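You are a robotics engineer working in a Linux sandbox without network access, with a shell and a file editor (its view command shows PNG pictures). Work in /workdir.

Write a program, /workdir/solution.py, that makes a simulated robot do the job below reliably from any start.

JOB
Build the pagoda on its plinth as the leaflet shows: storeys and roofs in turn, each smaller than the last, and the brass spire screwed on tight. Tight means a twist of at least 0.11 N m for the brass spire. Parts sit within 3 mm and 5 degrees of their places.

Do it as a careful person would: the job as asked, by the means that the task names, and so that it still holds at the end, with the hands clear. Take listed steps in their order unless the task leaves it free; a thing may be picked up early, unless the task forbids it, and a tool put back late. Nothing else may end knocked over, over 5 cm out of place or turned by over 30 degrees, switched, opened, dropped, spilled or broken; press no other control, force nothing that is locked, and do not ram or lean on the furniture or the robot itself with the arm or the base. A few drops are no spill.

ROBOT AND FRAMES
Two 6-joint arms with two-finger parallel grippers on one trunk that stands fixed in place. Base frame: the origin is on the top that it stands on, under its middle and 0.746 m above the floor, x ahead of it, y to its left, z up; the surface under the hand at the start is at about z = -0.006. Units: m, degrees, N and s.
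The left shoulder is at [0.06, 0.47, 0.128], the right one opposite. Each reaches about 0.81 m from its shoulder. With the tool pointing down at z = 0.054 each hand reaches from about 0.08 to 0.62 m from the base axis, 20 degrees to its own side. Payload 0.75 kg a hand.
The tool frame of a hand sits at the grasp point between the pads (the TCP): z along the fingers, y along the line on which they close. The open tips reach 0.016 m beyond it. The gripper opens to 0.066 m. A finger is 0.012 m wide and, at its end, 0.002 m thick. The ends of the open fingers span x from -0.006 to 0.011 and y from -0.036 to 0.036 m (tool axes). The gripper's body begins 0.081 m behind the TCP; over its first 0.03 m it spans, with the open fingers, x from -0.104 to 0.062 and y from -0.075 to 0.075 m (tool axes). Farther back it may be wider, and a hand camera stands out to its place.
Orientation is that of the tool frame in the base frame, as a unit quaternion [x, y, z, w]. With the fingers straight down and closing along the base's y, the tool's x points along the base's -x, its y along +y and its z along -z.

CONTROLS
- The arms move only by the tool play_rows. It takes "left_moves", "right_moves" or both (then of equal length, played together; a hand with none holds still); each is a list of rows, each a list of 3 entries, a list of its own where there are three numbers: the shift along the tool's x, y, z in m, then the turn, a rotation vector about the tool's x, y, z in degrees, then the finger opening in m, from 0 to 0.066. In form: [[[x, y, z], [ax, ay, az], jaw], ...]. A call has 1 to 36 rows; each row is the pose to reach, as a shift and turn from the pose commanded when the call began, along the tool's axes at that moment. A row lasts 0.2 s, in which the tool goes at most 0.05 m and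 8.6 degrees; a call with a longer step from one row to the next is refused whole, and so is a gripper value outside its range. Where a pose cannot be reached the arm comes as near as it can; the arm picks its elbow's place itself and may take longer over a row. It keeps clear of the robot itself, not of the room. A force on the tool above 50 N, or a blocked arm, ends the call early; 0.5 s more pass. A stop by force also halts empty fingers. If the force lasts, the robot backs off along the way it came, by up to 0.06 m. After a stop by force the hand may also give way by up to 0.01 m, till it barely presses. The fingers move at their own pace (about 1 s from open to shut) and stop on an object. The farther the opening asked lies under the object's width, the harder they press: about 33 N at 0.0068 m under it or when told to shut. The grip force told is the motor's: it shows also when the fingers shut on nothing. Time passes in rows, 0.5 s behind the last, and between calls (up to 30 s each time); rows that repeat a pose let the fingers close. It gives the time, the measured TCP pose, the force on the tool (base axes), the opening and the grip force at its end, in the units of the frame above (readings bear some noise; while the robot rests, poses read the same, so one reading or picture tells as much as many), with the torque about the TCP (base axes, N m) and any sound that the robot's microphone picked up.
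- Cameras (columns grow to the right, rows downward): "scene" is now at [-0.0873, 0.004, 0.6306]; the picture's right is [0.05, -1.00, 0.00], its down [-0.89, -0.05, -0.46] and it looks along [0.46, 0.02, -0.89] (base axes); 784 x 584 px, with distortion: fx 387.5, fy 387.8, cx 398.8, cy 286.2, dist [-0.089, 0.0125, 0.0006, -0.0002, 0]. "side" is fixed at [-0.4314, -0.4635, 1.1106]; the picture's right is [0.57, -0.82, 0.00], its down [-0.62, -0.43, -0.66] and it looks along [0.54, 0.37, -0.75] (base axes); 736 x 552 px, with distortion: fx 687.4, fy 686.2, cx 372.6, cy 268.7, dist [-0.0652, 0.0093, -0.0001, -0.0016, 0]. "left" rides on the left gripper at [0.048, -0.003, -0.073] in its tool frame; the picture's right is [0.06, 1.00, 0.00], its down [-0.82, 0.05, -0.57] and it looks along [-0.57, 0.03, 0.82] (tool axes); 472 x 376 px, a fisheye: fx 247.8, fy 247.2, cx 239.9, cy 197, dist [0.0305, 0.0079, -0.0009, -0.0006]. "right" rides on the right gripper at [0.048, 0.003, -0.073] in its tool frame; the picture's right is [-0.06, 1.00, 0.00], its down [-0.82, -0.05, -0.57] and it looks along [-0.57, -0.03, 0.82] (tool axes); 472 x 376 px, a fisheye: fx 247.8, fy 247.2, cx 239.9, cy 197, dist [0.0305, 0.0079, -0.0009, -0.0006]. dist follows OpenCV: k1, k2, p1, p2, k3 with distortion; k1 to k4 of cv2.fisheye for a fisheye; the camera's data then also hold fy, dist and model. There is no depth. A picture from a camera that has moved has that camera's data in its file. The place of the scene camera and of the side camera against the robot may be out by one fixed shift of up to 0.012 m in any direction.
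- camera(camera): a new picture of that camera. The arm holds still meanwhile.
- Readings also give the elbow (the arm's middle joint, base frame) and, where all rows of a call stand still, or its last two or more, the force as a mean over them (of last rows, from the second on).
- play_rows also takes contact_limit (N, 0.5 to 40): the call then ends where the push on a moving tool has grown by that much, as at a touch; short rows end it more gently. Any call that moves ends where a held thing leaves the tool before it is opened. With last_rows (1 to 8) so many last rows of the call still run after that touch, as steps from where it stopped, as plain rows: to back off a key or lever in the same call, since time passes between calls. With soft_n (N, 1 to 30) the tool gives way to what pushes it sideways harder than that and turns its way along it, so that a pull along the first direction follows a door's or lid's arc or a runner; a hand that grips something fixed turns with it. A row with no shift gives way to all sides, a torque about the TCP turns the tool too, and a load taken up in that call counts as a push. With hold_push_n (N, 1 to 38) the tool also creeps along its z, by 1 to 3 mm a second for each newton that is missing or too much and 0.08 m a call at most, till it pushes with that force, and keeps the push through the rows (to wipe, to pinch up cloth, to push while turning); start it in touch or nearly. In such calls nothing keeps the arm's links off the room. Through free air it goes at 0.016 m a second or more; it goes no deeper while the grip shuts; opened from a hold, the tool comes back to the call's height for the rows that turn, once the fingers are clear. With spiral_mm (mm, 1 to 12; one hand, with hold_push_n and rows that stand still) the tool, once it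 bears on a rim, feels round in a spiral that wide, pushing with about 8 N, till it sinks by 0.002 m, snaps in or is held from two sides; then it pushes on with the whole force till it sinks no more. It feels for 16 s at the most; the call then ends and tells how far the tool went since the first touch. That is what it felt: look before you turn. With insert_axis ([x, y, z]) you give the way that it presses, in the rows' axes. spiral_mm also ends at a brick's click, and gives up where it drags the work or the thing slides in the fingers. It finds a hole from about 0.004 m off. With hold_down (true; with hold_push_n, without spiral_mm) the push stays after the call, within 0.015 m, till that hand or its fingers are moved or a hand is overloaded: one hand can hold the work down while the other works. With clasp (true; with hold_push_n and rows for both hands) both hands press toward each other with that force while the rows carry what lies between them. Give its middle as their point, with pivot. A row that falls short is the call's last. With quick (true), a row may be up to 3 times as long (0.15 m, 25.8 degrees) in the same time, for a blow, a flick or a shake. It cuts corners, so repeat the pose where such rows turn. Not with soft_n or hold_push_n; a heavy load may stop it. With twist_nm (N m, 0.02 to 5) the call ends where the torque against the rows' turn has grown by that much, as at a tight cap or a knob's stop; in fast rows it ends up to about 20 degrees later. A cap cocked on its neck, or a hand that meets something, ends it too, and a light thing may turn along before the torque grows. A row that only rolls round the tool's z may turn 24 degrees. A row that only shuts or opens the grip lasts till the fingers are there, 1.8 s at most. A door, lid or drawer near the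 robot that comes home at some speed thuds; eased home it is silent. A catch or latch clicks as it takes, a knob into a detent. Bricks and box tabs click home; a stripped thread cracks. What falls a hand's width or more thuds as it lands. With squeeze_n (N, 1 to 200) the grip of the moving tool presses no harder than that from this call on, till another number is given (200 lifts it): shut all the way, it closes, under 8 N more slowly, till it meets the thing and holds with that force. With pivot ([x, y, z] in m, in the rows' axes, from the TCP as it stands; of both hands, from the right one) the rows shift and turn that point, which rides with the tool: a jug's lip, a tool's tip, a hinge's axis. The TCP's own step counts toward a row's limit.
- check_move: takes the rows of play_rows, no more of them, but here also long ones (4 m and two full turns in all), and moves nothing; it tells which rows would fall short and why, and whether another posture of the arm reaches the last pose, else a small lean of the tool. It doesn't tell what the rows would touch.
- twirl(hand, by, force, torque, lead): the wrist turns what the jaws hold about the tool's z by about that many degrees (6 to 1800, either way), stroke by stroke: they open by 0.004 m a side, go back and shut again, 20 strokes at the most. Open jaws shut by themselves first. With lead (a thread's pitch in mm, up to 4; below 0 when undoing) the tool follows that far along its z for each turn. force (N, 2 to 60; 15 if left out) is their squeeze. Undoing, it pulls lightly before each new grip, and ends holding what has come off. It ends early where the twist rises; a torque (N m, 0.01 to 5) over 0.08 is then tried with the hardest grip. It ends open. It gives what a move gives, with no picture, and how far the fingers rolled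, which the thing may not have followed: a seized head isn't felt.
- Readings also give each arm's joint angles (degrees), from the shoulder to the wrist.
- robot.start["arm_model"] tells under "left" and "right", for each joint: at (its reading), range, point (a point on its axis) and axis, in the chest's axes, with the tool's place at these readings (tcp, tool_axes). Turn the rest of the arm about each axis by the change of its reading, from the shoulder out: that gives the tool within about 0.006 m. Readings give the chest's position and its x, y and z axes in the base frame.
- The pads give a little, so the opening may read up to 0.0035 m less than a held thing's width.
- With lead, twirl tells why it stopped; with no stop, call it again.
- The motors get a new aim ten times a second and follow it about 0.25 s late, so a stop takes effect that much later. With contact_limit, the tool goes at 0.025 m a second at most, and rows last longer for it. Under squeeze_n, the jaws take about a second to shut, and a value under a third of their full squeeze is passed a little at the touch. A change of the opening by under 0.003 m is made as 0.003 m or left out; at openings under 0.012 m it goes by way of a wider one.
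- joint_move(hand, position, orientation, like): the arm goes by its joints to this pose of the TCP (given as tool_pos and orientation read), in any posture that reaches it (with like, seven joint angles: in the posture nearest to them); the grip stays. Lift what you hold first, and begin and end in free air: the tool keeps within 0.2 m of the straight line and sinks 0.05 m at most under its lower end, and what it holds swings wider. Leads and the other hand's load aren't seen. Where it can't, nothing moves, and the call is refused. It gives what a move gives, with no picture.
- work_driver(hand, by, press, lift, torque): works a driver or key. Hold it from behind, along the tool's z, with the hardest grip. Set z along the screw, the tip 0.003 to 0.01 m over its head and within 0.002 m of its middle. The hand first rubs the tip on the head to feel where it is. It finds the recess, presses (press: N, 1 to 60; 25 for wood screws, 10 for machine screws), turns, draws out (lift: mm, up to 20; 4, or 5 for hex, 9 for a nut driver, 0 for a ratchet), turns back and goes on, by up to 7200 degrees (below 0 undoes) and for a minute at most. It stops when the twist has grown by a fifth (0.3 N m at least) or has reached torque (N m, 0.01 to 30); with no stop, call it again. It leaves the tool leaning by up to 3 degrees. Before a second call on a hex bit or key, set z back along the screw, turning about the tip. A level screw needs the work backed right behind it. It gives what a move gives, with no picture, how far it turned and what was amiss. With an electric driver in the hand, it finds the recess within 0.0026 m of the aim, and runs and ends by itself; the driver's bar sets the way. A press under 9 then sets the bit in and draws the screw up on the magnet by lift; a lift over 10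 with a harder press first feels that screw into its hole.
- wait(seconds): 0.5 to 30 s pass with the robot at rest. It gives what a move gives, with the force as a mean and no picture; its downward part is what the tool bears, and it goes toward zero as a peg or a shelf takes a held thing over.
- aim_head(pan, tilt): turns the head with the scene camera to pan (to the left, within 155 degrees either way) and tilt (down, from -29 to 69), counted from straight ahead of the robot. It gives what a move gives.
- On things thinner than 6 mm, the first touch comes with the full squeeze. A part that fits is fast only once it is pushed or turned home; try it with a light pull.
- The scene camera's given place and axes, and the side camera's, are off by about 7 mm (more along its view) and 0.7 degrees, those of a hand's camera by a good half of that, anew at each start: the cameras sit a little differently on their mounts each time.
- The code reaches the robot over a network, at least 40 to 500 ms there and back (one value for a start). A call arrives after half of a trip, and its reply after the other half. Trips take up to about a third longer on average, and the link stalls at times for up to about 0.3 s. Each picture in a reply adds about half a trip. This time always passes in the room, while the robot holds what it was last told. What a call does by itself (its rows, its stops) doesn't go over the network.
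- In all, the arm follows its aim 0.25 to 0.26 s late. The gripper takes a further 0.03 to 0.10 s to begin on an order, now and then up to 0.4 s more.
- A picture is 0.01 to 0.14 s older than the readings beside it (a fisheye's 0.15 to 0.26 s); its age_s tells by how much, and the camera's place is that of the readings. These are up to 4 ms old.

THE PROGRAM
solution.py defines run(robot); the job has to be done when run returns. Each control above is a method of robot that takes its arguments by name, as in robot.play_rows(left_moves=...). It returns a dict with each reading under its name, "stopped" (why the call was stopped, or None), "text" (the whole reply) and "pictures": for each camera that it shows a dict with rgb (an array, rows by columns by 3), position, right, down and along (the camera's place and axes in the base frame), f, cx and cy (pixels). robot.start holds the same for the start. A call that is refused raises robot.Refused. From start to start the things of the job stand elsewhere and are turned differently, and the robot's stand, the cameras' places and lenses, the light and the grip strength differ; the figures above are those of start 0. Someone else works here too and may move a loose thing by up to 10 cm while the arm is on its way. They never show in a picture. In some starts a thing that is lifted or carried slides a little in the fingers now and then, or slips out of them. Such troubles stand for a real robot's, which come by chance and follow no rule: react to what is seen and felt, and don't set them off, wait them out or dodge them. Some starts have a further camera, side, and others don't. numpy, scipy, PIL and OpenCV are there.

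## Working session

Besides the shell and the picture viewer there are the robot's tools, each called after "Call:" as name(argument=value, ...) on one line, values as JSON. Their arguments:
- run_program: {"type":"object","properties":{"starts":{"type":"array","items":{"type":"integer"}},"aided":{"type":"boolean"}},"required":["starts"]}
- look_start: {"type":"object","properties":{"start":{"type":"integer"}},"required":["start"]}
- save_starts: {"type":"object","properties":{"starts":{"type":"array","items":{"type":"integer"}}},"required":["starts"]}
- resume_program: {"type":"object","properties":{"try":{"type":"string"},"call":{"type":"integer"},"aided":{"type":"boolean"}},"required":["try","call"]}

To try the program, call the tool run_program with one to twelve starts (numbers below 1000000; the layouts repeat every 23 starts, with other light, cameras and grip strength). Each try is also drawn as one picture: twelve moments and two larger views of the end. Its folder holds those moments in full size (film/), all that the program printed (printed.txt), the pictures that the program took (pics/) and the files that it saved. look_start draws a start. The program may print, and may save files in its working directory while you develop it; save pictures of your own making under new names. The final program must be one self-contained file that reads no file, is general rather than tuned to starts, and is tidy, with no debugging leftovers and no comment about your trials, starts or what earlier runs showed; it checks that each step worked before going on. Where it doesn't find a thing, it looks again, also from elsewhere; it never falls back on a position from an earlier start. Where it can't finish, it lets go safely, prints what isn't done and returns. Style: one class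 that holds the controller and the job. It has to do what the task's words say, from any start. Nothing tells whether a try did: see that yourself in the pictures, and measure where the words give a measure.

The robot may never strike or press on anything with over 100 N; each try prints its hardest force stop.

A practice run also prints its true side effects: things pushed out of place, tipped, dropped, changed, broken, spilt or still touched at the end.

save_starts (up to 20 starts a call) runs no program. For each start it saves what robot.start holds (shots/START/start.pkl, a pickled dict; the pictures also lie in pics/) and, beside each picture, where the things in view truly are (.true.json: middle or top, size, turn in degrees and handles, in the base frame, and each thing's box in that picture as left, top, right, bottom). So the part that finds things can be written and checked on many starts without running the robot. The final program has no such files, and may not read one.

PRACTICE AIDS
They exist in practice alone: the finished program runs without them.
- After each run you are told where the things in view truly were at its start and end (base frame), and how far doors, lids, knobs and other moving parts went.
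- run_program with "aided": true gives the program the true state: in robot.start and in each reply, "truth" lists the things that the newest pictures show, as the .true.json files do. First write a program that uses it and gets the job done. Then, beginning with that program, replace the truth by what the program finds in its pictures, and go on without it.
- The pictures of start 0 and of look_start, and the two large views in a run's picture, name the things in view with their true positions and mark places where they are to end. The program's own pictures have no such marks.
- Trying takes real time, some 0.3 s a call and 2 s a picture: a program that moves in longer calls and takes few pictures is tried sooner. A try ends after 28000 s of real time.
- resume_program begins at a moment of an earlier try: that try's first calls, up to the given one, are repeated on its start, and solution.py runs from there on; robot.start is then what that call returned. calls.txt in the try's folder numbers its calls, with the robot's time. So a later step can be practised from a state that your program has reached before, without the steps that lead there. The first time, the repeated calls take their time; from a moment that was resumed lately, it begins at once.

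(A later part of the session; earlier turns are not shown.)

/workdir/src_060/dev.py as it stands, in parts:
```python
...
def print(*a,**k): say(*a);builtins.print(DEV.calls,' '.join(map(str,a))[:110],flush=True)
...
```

Call:
run_program(starts=[413,414,415,416,417,418,419,420,421,422,423,424])

```text
start 413: the program ran to its end; ended at 1716 s after 993 calls; force stops 0; side effects: none; picture: runs/062_start413/film.png
truly, at the start (base frame, m): pagoda plinth middle [0.4, -0.074, 0.016], turned 143.0 degrees; largest pagoda storey middle [0.525, 0.07, 0.015], turned 89.0 degrees; largest pagoda roof middle [0.334, 0.473, 0.014], turned -119.0 degrees; second largest pagoda storey middle [0.198, 0.307, 0.015], turned -107.0 degrees; second largest pagoda roof middle [0.197, -0.268, 0.014], turned 126.0 degrees; second smallest pagoda storey middle [0.403, -0.324, 0.015], turned -31.0 degrees; second smallest pagoda roof middle [0.324, 0.21, 0.014], turned 4.0 degrees; smallest pagoda storey middle [0.435, 0.093, 0.015], turned 89.0 degrees; smallest pagoda roof middle [0.54, -0.24, 0.014], turned 131.0 degrees; brass spire middle [0.291, 0.075, 0.003], turned 136.0 degrees; pagoda leaflet middle [0.681, 0.166, 0.128], turned -80.0 degrees
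truly, at the end (base frame, m): pagoda plinth middle [0.4, -0.073, 0.016], turned 142.0 degrees; largest pagoda storey middle [0.4, -0.073, 0.046], turned 52.0 degrees; largest pagoda roof middle [0.399, -0.073, 0.075], turned 141.0 degrees; second largest pagoda storey middle [0.399, -0.073, 0.104], turned 142.0 degrees; second largest pagoda roof middle [0.399, -0.073, 0.133], turned -38.0 degrees; second smallest pagoda storey middle [0.399, -0.073, 0.162], turned -38.0 degrees; second smallest pagoda roof middle [0.4, -0.073, 0.191], turned -38.0 degrees; smallest pagoda storey middle [0.4, -0.072, 0.22], turned 54.0 degrees; smallest pagoda roof middle [0.4, -0.072, 0.249], turned 143.0 degrees; brass spire middle [0.4, -0.072, 0.286], turned -113.0 degrees
Trouble: the left arm stopped short: stopped in row 6 (left hand): the held thing left the tool; the commanded pose is now the measured one
Trouble: the left arm cannot reach its goal
Trouble: the storey 2 does not sit
Trouble: the storey 2 is not where it was
The pagoda is built; the twist on the spire read 0.33 N m.

start 414: the program ran to its end; ended at 1164 s after 558 calls; force stops 0; side effects: none; picture: runs/062_start414/film.png
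truly, at the start (base frame, m): pagoda plinth middle [0.163, -0.02, 0.014], turned 166.0 degrees; largest pagoda storey middle [0.059, -0.274, 0.014], turned 168.0 degrees; largest pagoda roof middle [0.477, 0.429, 0.013], turned 164.0 degrees; second largest pagoda storey middle [0.312, 0.31, 0.014], turned 17.0 degrees; second largest pagoda roof middle [0.349, -0.035, 0.013], turned 53.0 degrees; second smallest pagoda storey middle [0.214, -0.262, 0.014], turned 155.0 degrees; second smallest pagoda roof middle [0.227, 0.208, 0.013], turned 72.0 degrees; smallest pagoda storey middle [0.543, 0.29, 0.014], turned 79.0 degrees; smallest pagoda roof middle [0.371, -0.3, 0.012], turned 157.0 degrees; brass spire middle [0.446, -0.126, 0.002], turned -88.0 degrees; pagoda leaflet middle [0.631, -0.016, 0.126], turned -106.0 degrees
truly, at the end (base frame, m): pagoda plinth middle [0.164, -0.02, 0.014], turned 164.0 degrees; largest pagoda storey middle [0.163, -0.02, 0.045], turned 164.0 degrees; largest pagoda roof middle [0.163, -0.02, 0.074], turned 74.0 degrees; second largest pagoda storey middle [0.163, -0.02, 0.103], turned -15.0 degrees; second largest pagoda roof middle [0.163, -0.021, 0.132], turned -15.0 degrees; second smallest pagoda storey middle [0.164, -0.02, 0.161], turned 165.0 degrees; second smallest pagoda roof middle [0.163, -0.02, 0.19], turned -15.0 degrees; smallest pagoda storey middle [0.163, -0.019, 0.219], turned -15.0 degrees; smallest pagoda roof middle [0.163, -0.019, 0.247], turned 165.0 degrees; brass spire middle [0.163, -0.019, 0.284], turned -129.0 degrees; notebook middle [0.521, -0.6, 0.0], turned -107.0 degrees
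The pagoda is built; the twist on the spire read 0.32 N m.

start 415: the program ran to its end; ended at 1140 s after 624 calls; force stops 0; side effects: none; picture: runs/062_start415/film.png
truly, at the start (base frame, m): pagoda plinth middle [0.228, -0.285, 0.02], turned -70.0 degrees; largest pagoda storey middle [0.445, -0.05, 0.02], turned -166.0 degrees; largest pagoda roof middle [0.207, 0.282, 0.019], turned 10.0 degrees; second largest pagoda storey middle [0.243, 0.123, 0.02], turned -128.0 degrees; second largest pagoda roof middle [0.37, -0.253, 0.019], turned -72.0 degrees; second smallest pagoda storey middle [0.426, -0.355, 0.02], turned -97.0 degrees; second smallest pagoda roof middle [0.293, -0.011, 0.019], turned -155.0 degrees; smallest pagoda storey middle [0.252, -0.164, 0.02], turned 149.0 degrees; smallest pagoda roof middle [0.628, -0.427, 0.018], turned 7.0 degrees; brass spire middle [0.191, -0.067, 0.008], turned -89.0 degrees; pen pot middle [0.546, 0.598, 0.049], turned -75.0 degrees
truly, at the end (base frame, m): pagoda plinth middle [0.235, -0.278, 0.02], turned -73.0 degrees; largest pagoda storey middle [0.235, -0.278, 0.051], turned -161.0 degrees; largest pagoda roof middle [0.235, -0.278, 0.08], turned 17.0 degrees; second largest pagoda storey middle [0.235, -0.278, 0.109], turned -162.0 degrees; second largest pagoda roof middle [0.235, -0.278, 0.138], turned -72.0 degrees; second smallest pagoda storey middle [0.235, -0.277, 0.167], turned -160.0 degrees; second smallest pagoda roof middle [0.235, -0.278, 0.196], turned -162.0 degrees; smallest pagoda storey middle [0.235, -0.277, 0.225], turned -162.0 degrees; smallest pagoda roof middle [0.236, -0.278, 0.253], turned 18.0 degrees; brass spire middle [0.236, -0.278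, 0.29], turned -99.0 degrees; pen pot middle [0.546, 0.598, 0.049], turned -75.0 degrees
Trouble: the left arm stopped short: stopped in row 15 (left hand): the held thing left the tool; the commanded pose is now the measured one
The pagoda is built; the twist on the spire read 0.41 N m.

start 416: the program ran to its end; ended at 1133 s after 604 calls; force stops 0; side effects: none; picture: runs/062_start416/film.png
truly, at the start (base frame, m): pagoda plinth middle [0.208, -0.058, 0.017], turned -93.0 degrees; largest pagoda storey middle [0.427, -0.508, 0.017], turned -175.0 degrees; largest pagoda roof middle [0.441, 0.303, 0.016], turned 61.0 degrees; second largest pagoda storey middle [0.192, 0.35, 0.017], turned -17.0 degrees; second largest pagoda roof middle [0.423, -0.011, 0.016], turned 31.0 degrees; second smallest pagoda storey middle [0.254, -0.272, 0.017], turned 16.0 degrees; second smallest pagoda roof middle [0.133, 0.087, 0.016], turned 179.0 degrees; smallest pagoda storey middle [0.337, 0.122, 0.017], turned -149.0 degrees; smallest pagoda roof middle [0.136, -0.332, 0.015], turned 166.0 degrees; brass spire middle [0.408, -0.181, 0.005], turned -31.0 degrees; pagoda leaflet middle [0.629, -0.132, 0.13], turned -90.0 degrees
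truly, at the end (base frame, m): pagoda plinth middle [0.208, -0.058, 0.017], turned -93.0 degrees; largest pagoda storey middle [0.208, -0.058, 0.048], turned -95.0 degrees; largest pagoda roof middle [0.209, -0.059, 0.077], turned -5.0 degrees; second largest pagoda storey middle [0.209, -0.059, 0.106], turned 176.0 degrees; second largest pagoda roof middle [0.209, -0.059, 0.135], turned -4.0 degrees; second smallest pagoda storey middle [0.209, -0.06, 0.164], turned 86.0 degrees; second smallest pagoda roof middle [0.208, -0.059, 0.193], turned -94.0 degrees; smallest pagoda storey middle [0.208, -0.059, 0.222], turned -94.0 degrees; smallest pagoda roof middle [0.208, -0.058, 0.25], turned -94.0 degrees; brass spire middle [0.208, -0.058, 0.288], turned -125.0 degrees; notebook middle [0.57, -0.69, 0.003], turned -101.0 degrees
The pagoda is built; the twist on the spire read 0.32 N m.

start 417: the program ran to its end; ended at 1028 s after 566 calls; force stops 0; side effects: none; picture: runs/062_start417/film.png
truly, at the start (base frame, m): pagoda plinth middle [0.149, -0.11, 0.013], turned -4.0 degrees; largest pagoda storey middle [0.311, -0.081, 0.012], turned -53.0 degrees; largest pagoda roof middle [0.398, 0.306, 0.011], turned 49.0 degrees; second largest pagoda storey middle [-0.029, 0.12, 0.012], turned -178.0 degrees; second largest pagoda roof middle [0.329, -0.222, 0.011], turned 63.0 degrees; second smallest pagoda storey middle [0.012, -0.282, 0.012], turned -2.0 degrees; second smallest pagoda roof middle [0.302, 0.073, 0.011], turned -108.0 degrees; smallest pagoda storey middle [0.082, 0.111, 0.012], turned -119.0 degrees; smallest pagoda roof middle [0.329, -0.369, 0.011], turned -6.0 degrees; brass spire middle [0.093, -0.252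, 0.0], turned 162.0 degrees; pagoda leaflet middle [0.531, -0.072, 0.125], turned -87.0 degrees
truly, at the end (base frame, m): pagoda plinth middle [0.149, -0.11, 0.013], turned -4.0 degrees; largest pagoda storey middle [0.148, -0.111, 0.043], turned -94.0 degrees; largest pagoda roof middle [0.148, -0.111, 0.072], turned -94.0 degrees; second largest pagoda storey middle [0.148, -0.111, 0.101], turned 176.0 degrees; second largest pagoda roof middle [0.147, -0.112, 0.13], turned 87.0 degrees; second smallest pagoda storey middle [0.147, -0.112, 0.159], turned -5.0 degrees; second smallest pagoda roof middle [0.147, -0.112, 0.188], turned 178.0 degrees; smallest pagoda storey middle [0.147, -0.111, 0.217], turned -4.0 degrees; smallest pagoda roof middle [0.148, -0.111, 0.246], turned 87.0 degrees; brass spire middle [0.148, -0.111, 0.283], turned -139.0 degrees; pen pot middle [0.536, 0.625, 0.041], turned -86.0 degrees; notebook middle [0.553, -0.606, -0.001], turned -94.0 degrees
Trouble: the right arm stopped short: stopped in row 4 (right hand): the held thing left the tool; the commanded pose is now the measured one
The pagoda is built; the twist on the spire read 0.28 N m.

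start 418: the program ran to its end; ended at 1065 s after 635 calls; force stops 0; side effects: none; picture: runs/062_start418/film.png
truly, at the start (base frame, m): pagoda plinth middle [0.116, 0.177, 0.011], turned 134.0 degrees; largest pagoda storey middle [0.454, -0.169, 0.011], turned 13.0 degrees; largest pagoda roof middle [0.458, 0.548, 0.01], turned 94.0 degrees; second largest pagoda storey middle [0.248, 0.489, 0.011], turned 74.0 degrees; second largest pagoda roof middle [0.378, 0.065, 0.01], turned -98.0 degrees; second smallest pagoda storey middle [0.329, -0.243, 0.011], turned 0.0 degrees; second smallest pagoda roof middle [0.347, 0.312, 0.01], turned -42.0 degrees; smallest pagoda storey middle [0.498, 0.215, 0.011], turned 154.0 degrees; smallest pagoda roof middle [0.333, -0.113, 0.009], turned 8.0 degrees; brass spire middle [0.294, 0.175, -0.001], turned -130.0 degrees; notebook middle [0.701, -0.413, -0.003], turned -93.0 degrees; pagoda leaflet middle [0.66, 0.201, 0.123], turned -84.0 degrees
truly, at the end (base frame, m): pagoda plinth middle [0.116, 0.175, 0.011], turned 134.0 degrees; largest pagoda storey middle [0.116, 0.175, 0.042], turned 44.0 degrees; largest pagoda roof middle [0.116, 0.176, 0.071], turned 44.0 degrees; second largest pagoda storey middle [0.116, 0.176, 0.1], turned 44.0 degrees; second largest pagoda roof middle [0.116, 0.177, 0.129], turned -136.0 degrees; second smallest pagoda storey middle [0.116, 0.177, 0.158], turned 44.0 degrees; second smallest pagoda roof middle [0.116, 0.177, 0.187], turned -46.0 degrees; smallest pagoda storey middle [0.116, 0.176, 0.216], turned 134.0 degrees; smallest pagoda roof middle [0.116, 0.176, 0.244], turned 44.0 degrees; brass spire middle [0.116, 0.176, 0.281],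 turned 33.0 degrees
Trouble: the storey 4 has been moved
The pagoda is built; the twist on the spire read 0.31 N m.

start 419: the program ran to its end; ended at 1206 s after 584 calls; force stops 0; side effects: none; picture: runs/062_start419/film.png
truly, at the start (base frame, m): pagoda plinth middle [0.247, 0.043, 0.02], turned 56.0 degrees; largest pagoda storey middle [0.161, -0.183, 0.02], turned 101.0 degrees; largest pagoda roof middle [0.326, 0.318, 0.019], turned -71.0 degrees; second largest pagoda storey middle [0.363, 0.191, 0.02], turned 31.0 degrees; second largest pagoda roof middle [0.402, -0.173, 0.019], turned 42.0 degrees; second smallest pagoda storey middle [0.092, -0.256, 0.02], turned 144.0 degrees; second smallest pagoda roof middle [0.196, 0.208, 0.019], turned 161.0 degrees; smallest pagoda storey middle [0.11, 0.341, 0.02], turned -77.0 degrees; smallest pagoda roof middle [0.434, -0.332, 0.018], turned -144.0 degrees; brass spire middle [0.168, -0.352, 0.008], turned -74.0 degrees; pagoda leaflet middle [0.625, 0.024, 0.132], turned -80.0 degrees
truly, at the end (base frame, m): pagoda plinth middle [0.247, 0.042, 0.02], turned 56.0 degrees; largest pagoda storey middle [0.247, 0.042, 0.051], turned 55.0 degrees; largest pagoda roof middle [0.247, 0.042, 0.08], turned -35.0 degrees; second largest pagoda storey middle [0.246, 0.042, 0.109], turned 56.0 degrees; second largest pagoda roof middle [0.247, 0.042, 0.138], turned 57.0 degrees; second smallest pagoda storey middle [0.247, 0.042, 0.167], turned 145.0 degrees; second smallest pagoda roof middle [0.246, 0.042, 0.196], turned 146.0 degrees; smallest pagoda storey middle [0.246, 0.042, 0.225], turned 56.0 degrees; smallest pagoda roof middle [0.246, 0.042, 0.253], turned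 -34.0 degrees; brass spire middle [0.246, 0.042, 0.29], turned -102.0 degrees; pen pot middle [0.503, 0.709, 0.049], turned -78.0 degrees
The pagoda is built; the twist on the spire read 0.27 N m.

start 420: the program ran to its end; ended at 1522 s after 773 calls; force stops 0; side effects: none; picture: runs/062_start420/film.png
truly, at the start (base frame, m): pagoda plinth middle [0.337, 0.159, 0.014], turned -169.0 degrees; largest pagoda storey middle [0.272, -0.194, 0.014], turned -86.0 degrees; largest pagoda roof middle [0.308, 0.488, 0.013], turned -11.0 degrees; second largest pagoda storey middle [0.379, 0.317, 0.014], turned -159.0 degrees; second largest pagoda roof middle [0.341, -0.026, 0.013], turned 149.0 degrees; second smallest pagoda storey middle [0.434, -0.145, 0.014], turned -150.0 degrees; second smallest pagoda roof middle [0.137, 0.205, 0.013], turned 160.0 degrees; smallest pagoda storey middle [0.465, 0.406, 0.014], turned -164.0 degrees; smallest pagoda roof middle [0.169, -0.296, 0.012], turned 3.0 degrees; brass spire middle [0.379, -0.291, 0.002], turned -139.0 degrees; pagoda leaflet middle [0.623, 0.076, 0.126], turned -82.0 degrees
truly, at the end (base frame, m): pagoda plinth middle [0.337, 0.159, 0.014], turned -169.0 degrees; largest pagoda storey middle [0.337, 0.159, 0.045], turned 10.0 degrees; largest pagoda roof middle [0.337, 0.159, 0.074], turned -170.0 degrees; second largest pagoda roof middle [0.336, 0.16, 0.132], turned -170.0 degrees; second smallest pagoda storey middle [0.336, 0.16, 0.161], turned -169.0 degrees; second smallest pagoda roof middle [0.336, 0.159, 0.19], turned -169.0 degrees; smallest pagoda storey middle [0.336, 0.159, 0.219], turned -169.0 degrees; smallest pagoda roof middle [0.337, 0.159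, 0.247], turned -80.0 degrees; brass spire middle [0.337, 0.159, 0.284], turned -126.0 degrees
Trouble: the left arm stopped short: stopped in row 10 (left hand): the held thing left the tool; the commanded pose is now the measured one
Trouble: the right arm stopped short: stopped in row 5 (right hand): the held thing left the tool; the commanded pose is now the measured one
Trouble: the storey 1 needs another grip
Trouble: the left arm stopped short: stopped in row 8 (left hand): the held thing left the tool; the commanded pose is now the measured one
Trouble: the left arm stopped short: stopped in row 5 (left hand): the held thing left the tool; the commanded pose is now the measured one
Trouble: the roof 1 rests another way
Trouble: the left arm stopped short: stopped in row 6 (left hand): the held thing left the tool; the commanded pose is now the measured one
Trouble: the left arm stopped short: stopped in row 5 (left hand): the held thing left the tool; the commanded pose is now the measured one
The pagoda is built; the twist on the spire read 0.29 N m.

start 421: the program ran to its end; ended at 1286 s after 634 calls; force stops 0; side effects: none; picture: runs/062_start421/film.png
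truly, at the start (base frame, m): pagoda plinth middle [0.336, 0.147, 0.02], turned -84.0 degrees; largest pagoda storey middle [0.289, -0.346, 0.02], turned -174.0 degrees; largest pagoda roof middle [0.293, 0.457, 0.019], turned -165.0 degrees; second largest pagoda storey middle [0.183, 0.288, 0.02], turned -118.0 degrees; second largest pagoda roof middle [0.279, -0.04, 0.019], turned 73.0 degrees; second smallest pagoda storey middle [0.132, -0.2, 0.02], turned -168.0 degrees; second smallest pagoda roof middle [0.123, -0.046, 0.019], turned -66.0 degrees; smallest pagoda storey middle [0.125, 0.055, 0.02], turned -20.0 degrees; smallest pagoda roof middle [0.424, -0.24, 0.018], turned -131.0 degrees; brass spire middle [0.038, -0.331, 0.008], turned -54.0 degrees; pagoda leaflet middle [0.552, 0.097, 0.132], turned -81.0 degrees
truly, at the end (base frame, m): pagoda plinth middle [0.338, 0.146, 0.02], turned -87.0 degrees; largest pagoda storey middle [0.337, 0.146, 0.051], turned -176.0 degrees; largest pagoda roof middle [0.337, 0.146, 0.08], turned 91.0 degrees; second largest pagoda storey middle [0.337, 0.146, 0.109], turned -178.0 degrees; second largest pagoda roof middle [0.337, 0.146, 0.138], turned 94.0 degrees; second smallest pagoda storey middle [0.337, 0.146, 0.167], turned -177.0 degrees; second smallest pagoda roof middle [0.337, 0.146, 0.196], turned 4.0 degrees; smallest pagoda storey middle [0.337, 0.146, 0.225], turned 4.0 degrees; smallest pagoda roof middle [0.336, 0.145, 0.253], turned -176.0 degrees; brass spire middle [0.336, 0.145, 0.29], turned 57.0 degrees; notebook middle [0.594, -0.572, 0.006], turned -97.0 degrees; pen pot middle [0.624, 0.659, 0.049], turned -89.0 degrees
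Trouble: the right arm stopped short: stopped in row 12 (right hand): the held thing left the tool; the commanded pose is now the measured one
The pagoda is built; the twist on the spire read 0.32 N m.

start 422: the program ran to its end; ended at 1278 s after 663 calls; force stops 0; side effects: none; picture: runs/062_start422/film.png
truly, at the start (base frame, m): pagoda plinth middle [0.215, 0.187, 0.011], turned -8.0 degrees; largest pagoda storey middle [0.138, -0.053, 0.01], turned 61.0 degrees; largest pagoda roof middle [0.502, 0.507, 0.009], turned -78.0 degrees; second largest pagoda storey middle [0.348, 0.403, 0.01], turned -134.0 degrees; second largest pagoda roof middle [0.425, -0.041, 0.009], turned -48.0 degrees; second smallest pagoda storey middle [0.197, -0.289, 0.01], turned 167.0 degrees; second smallest pagoda roof middle [0.455, 0.103, 0.009], turned -82.0 degrees; smallest pagoda storey middle [0.411, 0.296, 0.01], turned 156.0 degrees; smallest pagoda roof middle [0.028, -0.276, 0.009], turned -4.0 degrees; brass spire middle [0.254, -0.122, -0.002], turned -163.0 degrees; pagoda leaflet middle [0.682, 0.021, 0.123], turned -105.0 degrees
truly, at the end (base frame, m): pagoda plinth middle [0.217, 0.183, 0.011], turned -8.0 degrees; largest pagoda storey middle [0.217, 0.183, 0.041], turned 83.0 degrees; largest pagoda roof middle [0.217, 0.183, 0.07], turned 171.0 degrees; second largest pagoda storey middle [0.217, 0.184, 0.099], turned 171.0 degrees; second largest pagoda roof middle [0.217, 0.184, 0.128], turned -99.0 degrees; second smallest pagoda storey middle [0.217, 0.184, 0.157], turned 171.0 degrees; second smallest pagoda roof middle [0.216, 0.185, 0.186], turned -99.0 degrees; smallest pagoda storey middle [0.216,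 0.184, 0.215], turned 80.0 degrees; smallest pagoda roof middle [0.217, 0.185, 0.244], turned -98.0 degrees; brass spire middle [0.217, 0.185, 0.281], turned -7.0 degrees; notebook middle [0.555, -0.578, -0.003], turned 71.0 degrees
Trouble: the roof 2 needs another grip
The pagoda is built; the twist on the spire read 0.32 N m.

start 423: the program ran to its end; ended at 1098 s after 551 calls; force stops 0; side effects: none; picture: runs/062_start423/film.png
truly, at the start (base frame, m): pagoda plinth middle [0.133, 0.107, 0.015], turned -169.0 degrees; largest pagoda storey middle [0.262, -0.026, 0.015], turned 12.0 degrees; largest pagoda roof middle [0.441, 0.434, 0.014], turned -63.0 degrees; second largest pagoda storey middle [0.147, 0.315, 0.015], turned 32.0 degrees; second largest pagoda roof middle [0.36, -0.226, 0.014], turned 2.0 degrees; second smallest pagoda storey middle [0.182, -0.269, 0.015], turned 107.0 degrees; second smallest pagoda roof middle [0.354, 0.212, 0.014], turned 163.0 degrees; smallest pagoda storey middle [0.416, -0.105, 0.015], turned -88.0 degrees; smallest pagoda roof middle [0.201, -0.366, 0.013], turned 56.0 degrees; brass spire middle [0.486, -0.335, 0.003], turned -31.0 degrees; pagoda leaflet middle [0.644, 0.047, 0.127], turned -87.0 degrees
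truly, at the end (base frame, m): pagoda plinth middle [0.133, 0.107, 0.015], turned -169.0 degrees; largest pagoda roof middle [0.133, 0.107, 0.075], turned -171.0 degrees; second largest pagoda storey middle [0.133, 0.108, 0.104], turned 9.0 degrees; second largest pagoda roof middle [0.133, 0.108, 0.133], turned 101.0 degrees; second smallest pagoda storey middle [0.133, 0.108, 0.162], turned 101.0 degrees; second smallest pagoda roof middle [0.133, 0.108, 0.191], turned 102.0 degrees; smallest pagoda storey middle [0.133, 0.108, 0.22], turned -78.0 degrees; smallest pagoda roof middle [0.133, 0.107, 0.248], turned 11.0 degrees; brass spire middle [0.133, 0.107, 0.285], turned 171.0 degrees; pen pot middle [0.635, 0.647, 0.044], turned -87.0 degrees
The pagoda is built; the twist on the spire read 0.28 N m.

start 424: the program ran to its end; ended at 1477 s after 685 calls; force stops 0; side effects: none; picture: runs/062_start424/film.png
truly, at the start (base frame, m): pagoda plinth middle [0.22, -0.012, 0.014], turned 2.0 degrees; largest pagoda storey middle [0.32, -0.474, 0.014], turned -112.0 degrees; largest pagoda roof middle [0.455, 0.303, 0.013], turned 121.0 degrees; second largest pagoda storey middle [0.427, 0.05, 0.014], turned -28.0 degrees; second largest pagoda roof middle [0.493, -0.114, 0.013], turned 119.0 degrees; second smallest pagoda storey middle [0.497, -0.402, 0.014], turned -90.0 degrees; second smallest pagoda roof middle [0.138, 0.266, 0.013], turned -120.0 degrees; smallest pagoda storey middle [0.247, -0.188, 0.014], turned 103.0 degrees; smallest pagoda roof middle [0.34, -0.309, 0.012], turned 4.0 degrees; brass spire middle [0.192, -0.288, 0.002], turned 162.0 degrees; pagoda leaflet middle [0.692, 0.037, 0.126], turned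 -81.0 degrees
truly, at the end (base frame, m): pagoda plinth middle [0.22, -0.012, 0.014], turned 2.0 degrees; largest pagoda storey middle [0.22, -0.012, 0.045], turned 2.0 degrees; largest pagoda roof middle [0.219, -0.013, 0.074], turned 92.0 degrees; second largest pagoda storey middle [0.219, -0.013, 0.102], turned -89.0 degrees; second largest pagoda roof middle [0.219, -0.013, 0.131], turned -178.0 degrees; second smallest pagoda storey middle [0.219, -0.012, 0.16], turned 2.0 degrees; second smallest pagoda roof middle [0.219, -0.012, 0.189], turned -178.0 degrees; smallest pagoda storey middle [0.219, -0.012, 0.218], turned 92.0 degrees; smallest pagoda roof middle [0.219, -0.012, 0.247], turned 3.0 degrees; brass spire middle [0.219, -0.012, 0.284], turned -46.0 degrees
The pagoda is built; the twist on the spire read 0.28 N m.
```

```bash
cd /workdir && cp solution.py final_062.py && cp -r src src_062
```

```text
(no output)
```

Call:
run_program(starts=[425,426,427,428,429,430,431,432,433,434,435,436])

```text
start 425: the program ran to its end; ended at 1141 s after 660 calls; force stops 0; side effects: none; picture: runs/063_start425/film.png
truly, at the start (base frame, m): pagoda plinth middle [0.169, 0.128, 0.015], turned -60.0 degrees; largest pagoda storey middle [0.123, -0.148, 0.015], turned -171.0 degrees; largest pagoda roof middle [0.278, 0.355, 0.014], turned 143.0 degrees; second largest pagoda storey middle [-0.037, 0.206, 0.015], turned 36.0 degrees; second largest pagoda roof middle [0.352, 0.05, 0.014], turned -75.0 degrees; second smallest pagoda storey middle [0.263, -0.166, 0.015], turned 88.0 degrees; second smallest pagoda roof middle [0.368, 0.208, 0.014], turned -167.0 degrees; smallest pagoda storey middle [0.022, 0.327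, 0.015], turned -100.0 degrees; smallest pagoda roof middle [0.327, -0.39, 0.013], turned 123.0 degrees; brass spire middle [0.513, -0.303, 0.003], turned -115.0 degrees; pagoda leaflet middle [0.583, 0.126, 0.127], turned -80.0 degrees
truly, at the end (base frame, m): pagoda plinth middle [0.17, 0.121, 0.015], turned -63.0 degrees; largest pagoda storey middle [0.17, 0.121, 0.046], turned -60.0 degrees; largest pagoda roof middle [0.17, 0.121, 0.075], turned 119.0 degrees; second largest pagoda storey middle [0.17, 0.122, 0.104], turned 118.0 degrees; second largest pagoda roof middle [0.17, 0.122, 0.133], turned -61.0 degrees; second smallest pagoda storey middle [0.17, 0.122, 0.162], turned -153.0 degrees; second smallest pagoda roof middle [0.17, 0.121, 0.191], turned -152.0 degrees; smallest pagoda storey middle [0.17, 0.121, 0.22], turned -152.0 degrees; smallest pagoda roof middle [0.17, 0.121, 0.248], turned 118.0 degrees; brass spire middle [0.17, 0.121, 0.285], turned -116.0 degrees; pen pot middle [0.493, 0.775, 0.044], turned -77.0 degrees
Trouble: the storey 1 needs another grip
Trouble: the left arm stopped short: stopped in row 6 (left hand): the held thing left the tool; the commanded pose is now the measured one
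Trouble: the storey 4 rests another way
The pagoda is built; the twist on the spire read 0.30 N m.

start 426: the program ran to its end; ended at 1060 s after 615 calls; force stops 0; side effects: none; picture: runs/063_start426/film.png
truly, at the start (base frame, m): pagoda plinth middle [0.205, -0.015, 0.014], turned -65.0 degrees; largest pagoda storey middle [0.066, -0.284, 0.013], turned -126.0 degrees; largest pagoda roof middle [0.432, 0.299, 0.012], turned -70.0 degrees; second largest pagoda storey middle [0.231, 0.195, 0.013], turned 64.0 degrees; second largest pagoda roof middle [0.246, -0.484, 0.012], turned -77.0 degrees; second smallest pagoda storey middle [0.37, -0.278, 0.013], turned 164.0 degrees; second smallest pagoda roof middle [0.35, 0.131, 0.012], turned 154.0 degrees; smallest pagoda storey middle [0.177, 0.276, 0.013], turned 164.0 degrees; smallest pagoda roof middle [0.118, -0.161, 0.012], turned -25.0 degrees; brass spire middle [0.34, -0.188, 0.001], turned 125.0 degrees; pagoda leaflet middle [0.665, -0.01, 0.126], turned -99.0 degrees
truly, at the end (base frame, m): pagoda plinth middle [0.205, -0.016, 0.014], turned -66.0 degrees; largest pagoda storey middle [0.205, -0.016, 0.044], turned -68.0 degrees; largest pagoda roof middle [0.205, -0.015, 0.073], turned -158.0 degrees; second largest pagoda storey middle [0.206, -0.015, 0.102], turned 23.0 degrees; second largest pagoda roof middle [0.206, -0.015, 0.131], turned 24.0 degrees; second smallest pagoda storey middle [0.206, -0.015, 0.16], turned -156.0 degrees; second smallest pagoda roof middle [0.205, -0.015, 0.189], turned 114.0 degrees; smallest pagoda storey middle [0.205, -0.015, 0.218], turned 114.0 degrees; smallest pagoda roof middle [0.205, -0.015, 0.246], turned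 113.0 degrees; brass spire middle [0.205, -0.015, 0.284], turned -144.0 degrees; notebook middle [0.529, -0.69, 0.0], turned -107.0 degrees
Trouble: the roof 1 is not where it was
The pagoda is built; the twist on the spire read 0.33 N m.

start 427: the program ran to its end; ended at 1184 s after 651 calls; force stops 0; side effects: none; picture: runs/063_start427/film.png
truly, at the start (base frame, m): pagoda plinth middle [0.202, 0.022, 0.015], turned 22.0 degrees; largest pagoda storey middle [0.38, -0.189, 0.015], turned -156.0 degrees; largest pagoda roof middle [0.436, 0.045, 0.014], turned 91.0 degrees; second largest pagoda storey middle [0.372, 0.289, 0.015], turned -69.0 degrees; second largest pagoda roof middle [0.255, -0.302, 0.014], turned -175.0 degrees; second smallest pagoda storey middle [0.117, -0.213, 0.015], turned -173.0 degrees; second smallest pagoda roof middle [0.419, 0.472, 0.014], turned 76.0 degrees; smallest pagoda storey middle [0.342, 0.142, 0.015], turned 25.0 degrees; smallest pagoda roof middle [0.006, -0.165, 0.013], turned 78.0 degrees; brass spire middle [0.106, -0.304, 0.003], turned 17.0 degrees; pagoda leaflet middle [0.638, -0.007, 0.128], turned -98.0 degrees
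truly, at the end (base frame, m): pagoda plinth middle [0.202, 0.02, 0.015], turned 15.0 degrees; largest pagoda storey middle [0.202, 0.02, 0.046], turned -73.0 degrees; largest pagoda roof middle [0.202, 0.02, 0.075], turned 107.0 degrees; second largest pagoda storey middle [0.202, 0.02, 0.104], turned -73.0 degrees; second largest pagoda roof middle [0.202, 0.019, 0.133], turned -74.0 degrees; second smallest pagoda storey middle [0.202, 0.019, 0.162], turned -166.0 degrees; second smallest pagoda roof middle [0.202, 0.02, 0.191], turned 13.0 degrees; smallest pagoda storey middle [0.202, 0.02, 0.22], turned 104.0 degrees; smallest pagoda roof middle [0.202, 0.019, 0.248], turned 14.0 degrees; brass spire middle [0.202, 0.019, 0.286], turned -110.0 degrees; notebook middle [0.474, -0.623, 0.001], turned -111.0 degrees
Trouble: the spire needs another grip
The pagoda is built; the twist on the spire read 0.30 N m.

start 428: the program ran to its end; ended at 1146 s after 616 calls; force stops 0; side effects: none; picture: runs/063_start428/film.png
truly, at the start (base frame, m): pagoda plinth middle [0.252, -0.008, 0.02], turned 94.0 degrees; largest pagoda storey middle [0.148, -0.252, 0.02], turned -54.0 degrees; largest pagoda roof middle [0.41, 0.347, 0.019], turned 83.0 degrees; second largest pagoda storey middle [0.173, 0.346, 0.02], turned 84.0 degrees; second largest pagoda roof middle [0.485, -0.06, 0.019], turned -154.0 degrees; second smallest pagoda storey middle [0.272, -0.22, 0.02], turned 117.0 degrees; second smallest pagoda roof middle [0.481, 0.181, 0.019], turned 173.0 degrees; smallest pagoda storey middle [0.329, 0.22, 0.02], turned -25.0 degrees; smallest pagoda roof middle [0.493, -0.416, 0.018], turned 103.0 degrees; brass spire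 middle [0.357, -0.264, 0.008], turned 119.0 degrees; pagoda leaflet middle [0.722, 0.074, 0.132], turned -85.0 degrees
truly, at the end (base frame, m): pagoda plinth middle [0.251, -0.005, 0.02], turned 85.0 degrees; largest pagoda storey middle [0.251, -0.005, 0.051], turned -2.0 degrees; largest pagoda roof middle [0.251, -0.005, 0.08], turned -5.0 degrees; second largest pagoda storey middle [0.251, -0.005, 0.109], turned 85.0 degrees; second largest pagoda roof middle [0.251, -0.005, 0.137], turned -94.0 degrees; second smallest pagoda storey middle [0.252, -0.005, 0.166], turned 176.0 degrees; second smallest pagoda roof middle [0.251, -0.005, 0.195], turned 85.0 degrees; smallest pagoda storey middle [0.251, -0.005, 0.224], turned -3.0 degrees; smallest pagoda roof middle [0.252, -0.005, 0.253], turned 176.0 degrees; brass spire middle [0.252, -0.005, 0.29], turned 177.0 degrees
The pagoda is built; the twist on the spire read 0.31 N m.

start 429: the program ran to its end; ended at 1271 s after 752 calls; force stops 0; side effects: none; picture: runs/063_start429/film.png
truly, at the start (base frame, m): pagoda plinth middle [0.299, 0.005, 0.02], turned -21.0 degrees; largest pagoda storey middle [0.222, -0.209, 0.02], turned -54.0 degrees; largest pagoda roof middle [0.41, 0.347, 0.019], turned -49.0 degrees; second largest pagoda storey middle [0.108, 0.305, 0.02], turned 57.0 degrees; second largest pagoda roof middle [0.366, -0.196, 0.019], turned 127.0 degrees; second smallest pagoda storey middle [0.106, -0.091, 0.02], turned 21.0 degrees; second smallest pagoda roof middle [0.384, 0.154, 0.019], turned -11.0 degrees; smallest pagoda storey middle [0.12, 0.021, 0.02], turned 14.0 degrees; smallest pagoda roof middle [0.123, -0.308, 0.018], turned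 -115.0 degrees; brass spire middle [-0.048, -0.215, 0.008], turned -143.0 degrees; pagoda leaflet middle [0.625, -0.095, 0.133], turned -92.0 degrees
truly, at the end (base frame, m): pagoda plinth middle [0.299, 0.005, 0.02], turned -22.0 degrees; largest pagoda storey middle [0.299, 0.005, 0.051], turned 69.0 degrees; largest pagoda roof middle [0.299, 0.004, 0.08], turned -21.0 degrees; second largest pagoda storey middle [0.298, 0.004, 0.109], turned 160.0 degrees; second largest pagoda roof middle [0.298, 0.004, 0.138], turned 68.0 degrees; second smallest pagoda storey middle [0.298, 0.004, 0.167], turned 68.0 degrees; second smallest pagoda roof middle [0.298, 0.004, 0.196], turned 67.0 degrees; smallest pagoda storey middle [0.298, 0.004, 0.225], turned 158.0 degrees; smallest pagoda roof middle [0.298, 0.004, 0.253], turned -21.0 degrees; brass spire middle [0.298, 0.004, 0.291], turned -102.0 degrees; notebook middle [0.542, -0.649, 0.006], turned -103.0 degrees
Trouble: the storey 1 does not sit
Trouble: the right arm stopped short: stopped in row 5 (right hand): the held thing left the tool; the commanded pose is now the measured one
The pagoda is built; the twist on the spire read 0.27 N m.

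start 430: the program ran to its end; ended at 1061 s after 609 calls; force stops 0; side effects: none; picture: runs/063_start430/film.png
truly, at the start (base frame, m): pagoda plinth middle [0.192, -0.07, 0.014], turned 96.0 degrees; largest pagoda storey middle [0.166, -0.216, 0.013], turned 131.0 degrees; largest pagoda roof middle [0.296, 0.311, 0.012], turned -178.0 degrees; second largest pagoda storey middle [0.04, 0.123, 0.013], turned -28.0 degrees; second largest pagoda roof middle [0.395, -0.106, 0.012], turned 76.0 degrees; second smallest pagoda storey middle [0.414, -0.44, 0.013], turned -94.0 degrees; second smallest pagoda roof middle [0.364, 0.063, 0.012], turned 109.0 degrees; smallest pagoda storey middle [0.263, -0.181, 0.013], turned 45.0 degrees; smallest pagoda roof middle [0.389, -0.333, 0.012], turned 41.0 degrees; brass spire middle [0.526, -0.101, 0.001], turned 59.0 degrees; pagoda leaflet middle [0.689, -0.099, 0.126], turned -77.0 degrees
truly, at the end (base frame, m): pagoda plinth middle [0.191, -0.07, 0.014], turned 96.0 degrees; largest pagoda storey middle [0.191, -0.071, 0.044], turned -174.0 degrees; largest pagoda roof middle [0.191, -0.071, 0.073], turned 95.0 degrees; second largest pagoda storey middle [0.191, -0.071, 0.102], turned 6.0 degrees; second largest pagoda roof middle [0.191, -0.072, 0.131], turned 97.0 degrees; second smallest pagoda storey middle [0.191, -0.071, 0.16], turned 7.0 degrees; second smallest pagoda roof middle [0.191, -0.071, 0.189], turned 97.0 degrees; smallest pagoda storey middle [0.192, -0.071, 0.218], turned 7.0 degrees; smallest pagoda roof middle [0.192, -0.071, 0.247], turned 96.0 degrees; brass spire middle [0.192, -0.071, 0.284], turned -153.0 degrees; pen pot middle [0.596, 0.605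, 0.042], turned -78.0 degrees
The pagoda is built; the twist on the spire read 0.28 N m.

start 431: the program ran to its end; ended at 1465 s after 777 calls; force stops 0; side effects: none; picture: runs/063_start431/film.png
truly, at the start (base frame, m): pagoda plinth middle [0.341, -0.059, 0.018], turned -6.0 degrees; largest pagoda storey middle [0.027, -0.184, 0.017], turned 7.0 degrees; largest pagoda roof middle [0.327, 0.463, 0.016], turned 6.0 degrees; second largest pagoda storey middle [0.212, 0.24, 0.017], turned 25.0 degrees; second largest pagoda roof middle [0.25, -0.239, 0.016], turned -98.0 degrees; second smallest pagoda storey middle [0.069, -0.303, 0.017], turned 148.0 degrees; second smallest pagoda roof middle [0.305, 0.105, 0.016], turned -75.0 degrees; smallest pagoda storey middle [0.162, 0.014, 0.017], turned -124.0 degrees; smallest pagoda roof middle [0.219, -0.385, 0.016], turned 165.0 degrees; brass spire middle [0.13, -0.091, 0.005], turned 90.0 degrees; pagoda leaflet middle [0.583, -0.033, 0.13], turned -76.0 degrees
truly, at the end (base frame, m): pagoda plinth middle [0.341, -0.059, 0.018], turned -6.0 degrees; largest pagoda storey middle [0.34, -0.059, 0.048], turned -6.0 degrees; largest pagoda roof middle [0.34, -0.059, 0.077], turned -6.0 degrees; second largest pagoda storey middle [0.34, -0.058, 0.106], turned -96.0 degrees; second largest pagoda roof middle [0.339, -0.058, 0.135], turned -96.0 degrees; second smallest pagoda storey middle [0.339, -0.058, 0.164], turned 174.0 degrees; second smallest pagoda roof middle [0.339, -0.058, 0.193], turned -7.0 degrees; smallest pagoda storey middle [0.339, -0.057, 0.222], turned -96.0 degrees; smallest pagoda roof middle [0.339, -0.057, 0.251], turned 85.0 degrees; brass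 spire middle [0.339, -0.057, 0.288], turned 34.0 degrees; notebook middle [0.606, -0.583, 0.004], turned -97.0 degrees
Trouble: the right arm stopped short: stopped in row 6 (right hand): the held thing left the tool; the commanded pose is now the measured one
Trouble: the storey 1 slipped out
Trouble: the left arm stopped short: stopped in row 5 (left hand): the held thing left the tool; the commanded pose is now the measured one
Trouble: the left arm stopped short: stopped in row 5 (left hand): the held thing left the tool; the commanded pose is now the measured one
Trouble: the spire rests another way
Trouble: the spire rests another way
The pagoda is built; the twist on the spire read 0.41 N m.

start 432: the program ran to its end; ended at 1205 s after 684 calls; force stops 0; side effects: none; picture: runs/063_start432/film.png
truly, at the start (base frame, m): pagoda plinth middle [0.246, 0.021, 0.012], turned 45.0 degrees; largest pagoda storey middle [0.243, -0.39, 0.012], turned 63.0 degrees; largest pagoda roof middle [0.428, 0.367, 0.011], turned 60.0 degrees; second largest pagoda storey middle [0.211, 0.29, 0.012], turned -169.0 degrees; second largest pagoda roof middle [0.456, -0.25, 0.011], turned 171.0 degrees; second smallest pagoda storey middle [0.094, -0.154, 0.012], turned 171.0 degrees; second smallest pagoda roof middle [0.44, 0.202, 0.011], turned -30.0 degrees; smallest pagoda storey middle [0.41, 0.089, 0.012], turned 144.0 degrees; smallest pagoda roof middle [0.337, -0.242, 0.01], turned -96.0 degrees; brass spire middle [0.274, -0.316, 0.0], turned 167.0 degrees; pagoda leaflet middle [0.654, 0.049, 0.125], turned -100.0 degrees
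truly, at the end (base frame, m): pagoda plinth middle [0.246, 0.021, 0.012], turned 45.0 degrees; largest pagoda storey middle [0.246, 0.021, 0.043], turned 132.0 degrees; largest pagoda roof middle [0.247, 0.021, 0.072], turned 44.0 degrees; second largest pagoda storey middle [0.247, 0.02, 0.101], turned -136.0 degrees; second largest pagoda roof middle [0.247, 0.02, 0.13], turned -136.0 degrees; second smallest pagoda storey middle [0.247, 0.02, 0.159], turned 133.0 degrees; second smallest pagoda roof middle [0.247, 0.02, 0.188], turned -45.0 degrees; smallest pagoda storey middle [0.247, 0.02, 0.217], turned -135.0 degrees; smallest pagoda roof middle [0.247, 0.019, 0.245], turned -45.0 degrees; brass spire middle [0.247, 0.019, 0.283], turned 42.0 degrees
Trouble: the storey 1 has been moved
Trouble: the spire needs another grip
The pagoda is built; the twist on the spire read 0.33 N m.

start 433: the program ran to its end; ended at 1196 s after 633 calls; force stops 0; side effects: none; picture: runs/063_start433/film.png
truly, at the start (base frame, m): pagoda plinth middle [0.252, 0.069, 0.02], turned -107.0 degrees; largest pagoda storey middle [0.096, -0.142, 0.02], turned 45.0 degrees; largest pagoda roof middle [0.34, 0.413, 0.019], turned 1.0 degrees; second largest pagoda storey middle [0.084, 0.167, 0.02], turned -167.0 degrees; second largest pagoda roof middle [0.387, -0.128, 0.019], turned -153.0 degrees; second smallest pagoda storey middle [0.587, -0.198, 0.02], turned -118.0 degrees; second smallest pagoda roof middle [0.406, 0.26, 0.019], turned 71.0 degrees; smallest pagoda storey middle [0.383, 0.054, 0.02], turned 153.0 degrees; smallest pagoda roof middle [0.277, -0.281, 0.018], turned 116.0 degrees; brass spire middle [0.38, -0.278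, 0.008], turned 135.0 degrees; pagoda leaflet middle [0.644, 0.143, 0.132], turned -83.0 degrees
truly, at the end (base frame, m): pagoda plinth middle [0.252, 0.069, 0.02], turned -107.0 degrees; largest pagoda storey middle [0.252, 0.07, 0.051], turned 73.0 degrees; largest pagoda roof middle [0.252, 0.07, 0.08], turned -107.0 degrees; second largest pagoda storey middle [0.252, 0.07, 0.109], turned 163.0 degrees; second largest pagoda roof middle [0.251, 0.07, 0.138], turned -107.0 degrees; second smallest pagoda storey middle [0.252, 0.07, 0.167], turned -107.0 degrees; second smallest pagoda roof middle [0.252, 0.069, 0.196], turned -17.0 degrees; smallest pagoda storey middle [0.251, 0.069, 0.225], turned -17.0 degrees; smallest pagoda roof middle [0.252, 0.069, 0.253], turned 73.0 degrees; brass spire middle [0.252, 0.069, 0.29], turned -130.0 degrees
The pagoda is built; the twist on the spire read 0.28 N m.

start 434: the program ran to its end; ended at 1269 s after 656 calls; force stops 0; side effects: none; picture: runs/063_start434/film.png
truly, at the start (base frame, m): pagoda plinth middle [0.187, 0.004, 0.02], turned -112.0 degrees; largest pagoda storey middle [0.298, -0.24, 0.02], turned -168.0 degrees; largest pagoda roof middle [0.383, 0.404, 0.019], turned 158.0 degrees; second largest pagoda storey middle [0.35, 0.049, 0.02], turned -82.0 degrees; second largest pagoda roof middle [0.147, -0.179, 0.019], turned -71.0 degrees; second smallest pagoda storey middle [0.269, -0.369, 0.02], turned -161.0 degrees; second smallest pagoda roof middle [0.224, 0.209, 0.019], turned 61.0 degrees; smallest pagoda storey middle [0.19, 0.353, 0.02], turned -148.0 degrees; smallest pagoda roof middle [0.379, -0.053, 0.018], turned -87.0 degrees; brass spire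 middle [0.343, -0.153, 0.008], turned -98.0 degrees; pagoda leaflet middle [0.6, 0.035, 0.132], turned -83.0 degrees
truly, at the end (base frame, m): pagoda plinth middle [0.187, 0.004, 0.02], turned -112.0 degrees; largest pagoda storey middle [0.187, 0.004, 0.051], turned -115.0 degrees; largest pagoda roof middle [0.187, 0.004, 0.08], turned 67.0 degrees; second largest pagoda storey middle [0.187, 0.004, 0.109], turned -22.0 degrees; second largest pagoda roof middle [0.187, 0.004, 0.138], turned -111.0 degrees; second smallest pagoda storey middle [0.187, 0.004, 0.167], turned -111.0 degrees; second smallest pagoda roof middle [0.187, 0.004, 0.196], turned -20.0 degrees; smallest pagoda storey middle [0.187, 0.004, 0.225], turned 70.0 degrees; smallest pagoda roof middle [0.186, 0.004, 0.253], turned -112.0 degrees; brass spire middle [0.186, 0.004, 0.29], turned -95.0 degrees; pen pot middle [0.522, 0.7, 0.049], turned -79.0 degrees
The pagoda is built; the twist on the spire read 0.28 N m.

start 435: the program ran to its end; ended at 1455 s after 839 calls; force stops 0; side effects: none; picture: runs/063_start435/film.png
truly, at the start (base frame, m): pagoda plinth middle [0.424, -0.065, 0.013], turned -172.0 degrees; largest pagoda storey middle [0.172, -0.307, 0.012], turned -50.0 degrees; largest pagoda roof middle [0.422, 0.371, 0.011], turned 168.0 degrees; second largest pagoda storey middle [0.174, 0.244, 0.012], turned -113.0 degrees; second largest pagoda roof middle [0.397, 0.158, 0.011], turned -101.0 degrees; second smallest pagoda storey middle [0.271, 0.015, 0.012], turned -153.0 degrees; second smallest pagoda roof middle [0.252, 0.437, 0.011], turned 36.0 degrees; smallest pagoda storey middle [0.268, 0.084, 0.012], turned -88.0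 degrees; smallest pagoda roof middle [0.393, -0.246, 0.011], turned -70.0 degrees; brass spire middle [0.608, -0.154, 0.0], turned 117.0 degrees; pagoda leaflet middle [0.7, 0.126, 0.125], turned -90.0 degrees
truly, at the end (base frame, m): pagoda plinth middle [0.424, -0.064, 0.013], turned -177.0 degrees; largest pagoda storey middle [0.424, -0.064, 0.043], turned -85.0 degrees; largest pagoda roof middle [0.424, -0.064, 0.072], turned -178.0 degrees; second largest pagoda storey middle [0.425, -0.064, 0.101], turned -176.0 degrees; second largest pagoda roof middle [0.425, -0.064, 0.13], turned -87.0 degrees; second smallest pagoda storey middle [0.425, -0.064, 0.159], turned -88.0 degrees; second smallest pagoda roof middle [0.425, -0.064, 0.188], turned 1.0 degrees; smallest pagoda storey middle [0.426, -0.064, 0.217], turned -88.0 degrees; smallest pagoda roof middle [0.426, -0.064, 0.245], turned -177.0 degrees; brass spire middle [0.426, -0.064, 0.283], turned -101.0 degrees
Trouble: the spire needs another grip
The pagoda is built; the twist on the spire read 0.29 N m.

start 436: the program ran to its end; ended at 1325 s after 713 calls; force stops 0; side effects: none; picture: runs/063_start436/film.png
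truly, at the start (base frame, m): pagoda plinth middle [0.4, -0.074, 0.016], turned 143.0 degrees; largest pagoda storey middle [0.525, 0.07, 0.015], turned 89.0 degrees; largest pagoda roof middle [0.334, 0.473, 0.014], turned -119.0 degrees; second largest pagoda storey middle [0.198, 0.307, 0.015], turned -107.0 degrees; second largest pagoda roof middle [0.197, -0.268, 0.014], turned 126.0 degrees; second smallest pagoda storey middle [0.403, -0.324, 0.015], turned -31.0 degrees; second smallest pagoda roof middle [0.324, 0.21, 0.014], turned 4.0 degrees; smallest pagoda storey middle [0.435, 0.093, 0.015], turned 89.0 degrees; smallest pagoda roof middle [0.54, -0.24, 0.014], turned 131.0 degrees; brass spire middle [0.291, 0.075, 0.003], turned 136.0 degrees; pagoda leaflet middle [0.681, 0.166, 0.128], turned -80.0 degrees
truly, at the end (base frame, m): pagoda plinth middle [0.4, -0.074, 0.016], turned 143.0 degrees; largest pagoda storey middle [0.4, -0.074, 0.046], turned 51.0 degrees; largest pagoda roof middle [0.4, -0.074, 0.075], turned 142.0 degrees; second largest pagoda storey middle [0.399, -0.074, 0.104], turned 142.0 degrees; second largest pagoda roof middle [0.399, -0.074, 0.133], turned 143.0 degrees; second smallest pagoda storey middle [0.399, -0.074, 0.162], turned -37.0 degrees; second smallest pagoda roof middle [0.399, -0.073, 0.191], turned 53.0 degrees; smallest pagoda storey middle [0.399, -0.073, 0.22], turned 54.0 degrees; smallest pagoda roof middle [0.399, -0.073, 0.249], turned 144.0 degrees; brass spire middle [0.399, -0.073, 0.286], turned -124.0 degrees
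The pagoda is built; the twist on the spire read 0.31 N m.
```

```bash
cd /workdir && cmp solution.py runs/063_start436/solution.py && echo same; grep -c -E 'left the tool|slipped out' runs/06[23]_*/printed.txt | grep -v ':0'; cat runs/06[23]_*/printed.txt | grep Trouble | sed -E 's/row [0-9]+/row N/; s/(left|right) (arm|hand)/\2/g; s/(storey|roof) [0-9]/part/' | cut -c1-90 | sort | uniq -c; grep -ho 'read 0\.[0-9]*' runs/06[23]_*/printed.txt | sort | sed -n '1p;$p'
python3 - <<'EOF'
import re,ast
s=open('solution.py').read();t=ast.parse(s)
names=[n.name for n in ast.walk(t) if isinstance(n,(ast.FunctionDef,ast.ClassDef))]+[x.id for n in t.body if isinstance(n,ast.Assign) for x in ast.walk(n.targets[0]) if isinstance(x,ast.Name)]
print('unused',[n for n in names if len(re.findall(r'\b'+n+r'\b',s))<2])
print('classes',[n.name for n in ast.walk(t) if isinstance(n,ast.ClassDef)])
print(re.findall(r'.*(?:truth|open\(|pickle|import os|imwrite|\.save).*',s))
EOF
```

```text
same
runs/062_start413/printed.txt:1
runs/062_start415/printed.txt:1
runs/062_start417/printed.txt:1
runs/062_start420/printed.txt:6
runs/062_start421/printed.txt:1
runs/063_start425/printed.txt:1
runs/063_start429/printed.txt:1
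runs/063_start431/printed.txt:4
      1 Trouble: the arm cannot reach its goal
     15 Trouble: the arm stopped short: stopped in row N (hand): the held thing left the tool; the
      2 Trouble: the part does not sit
      2 Trouble: the part has been moved
      2 Trouble: the part is not where it was
      3 Trouble: the part needs another grip
      2 Trouble: the part rests another way
      1 Trouble: the part slipped out
      3 Trouble: the spire needs another grip
      2 Trouble: the spire rests another way
read 0.27
read 0.41
unused ['run', '__init__']
classes ['Builder']
[]
```

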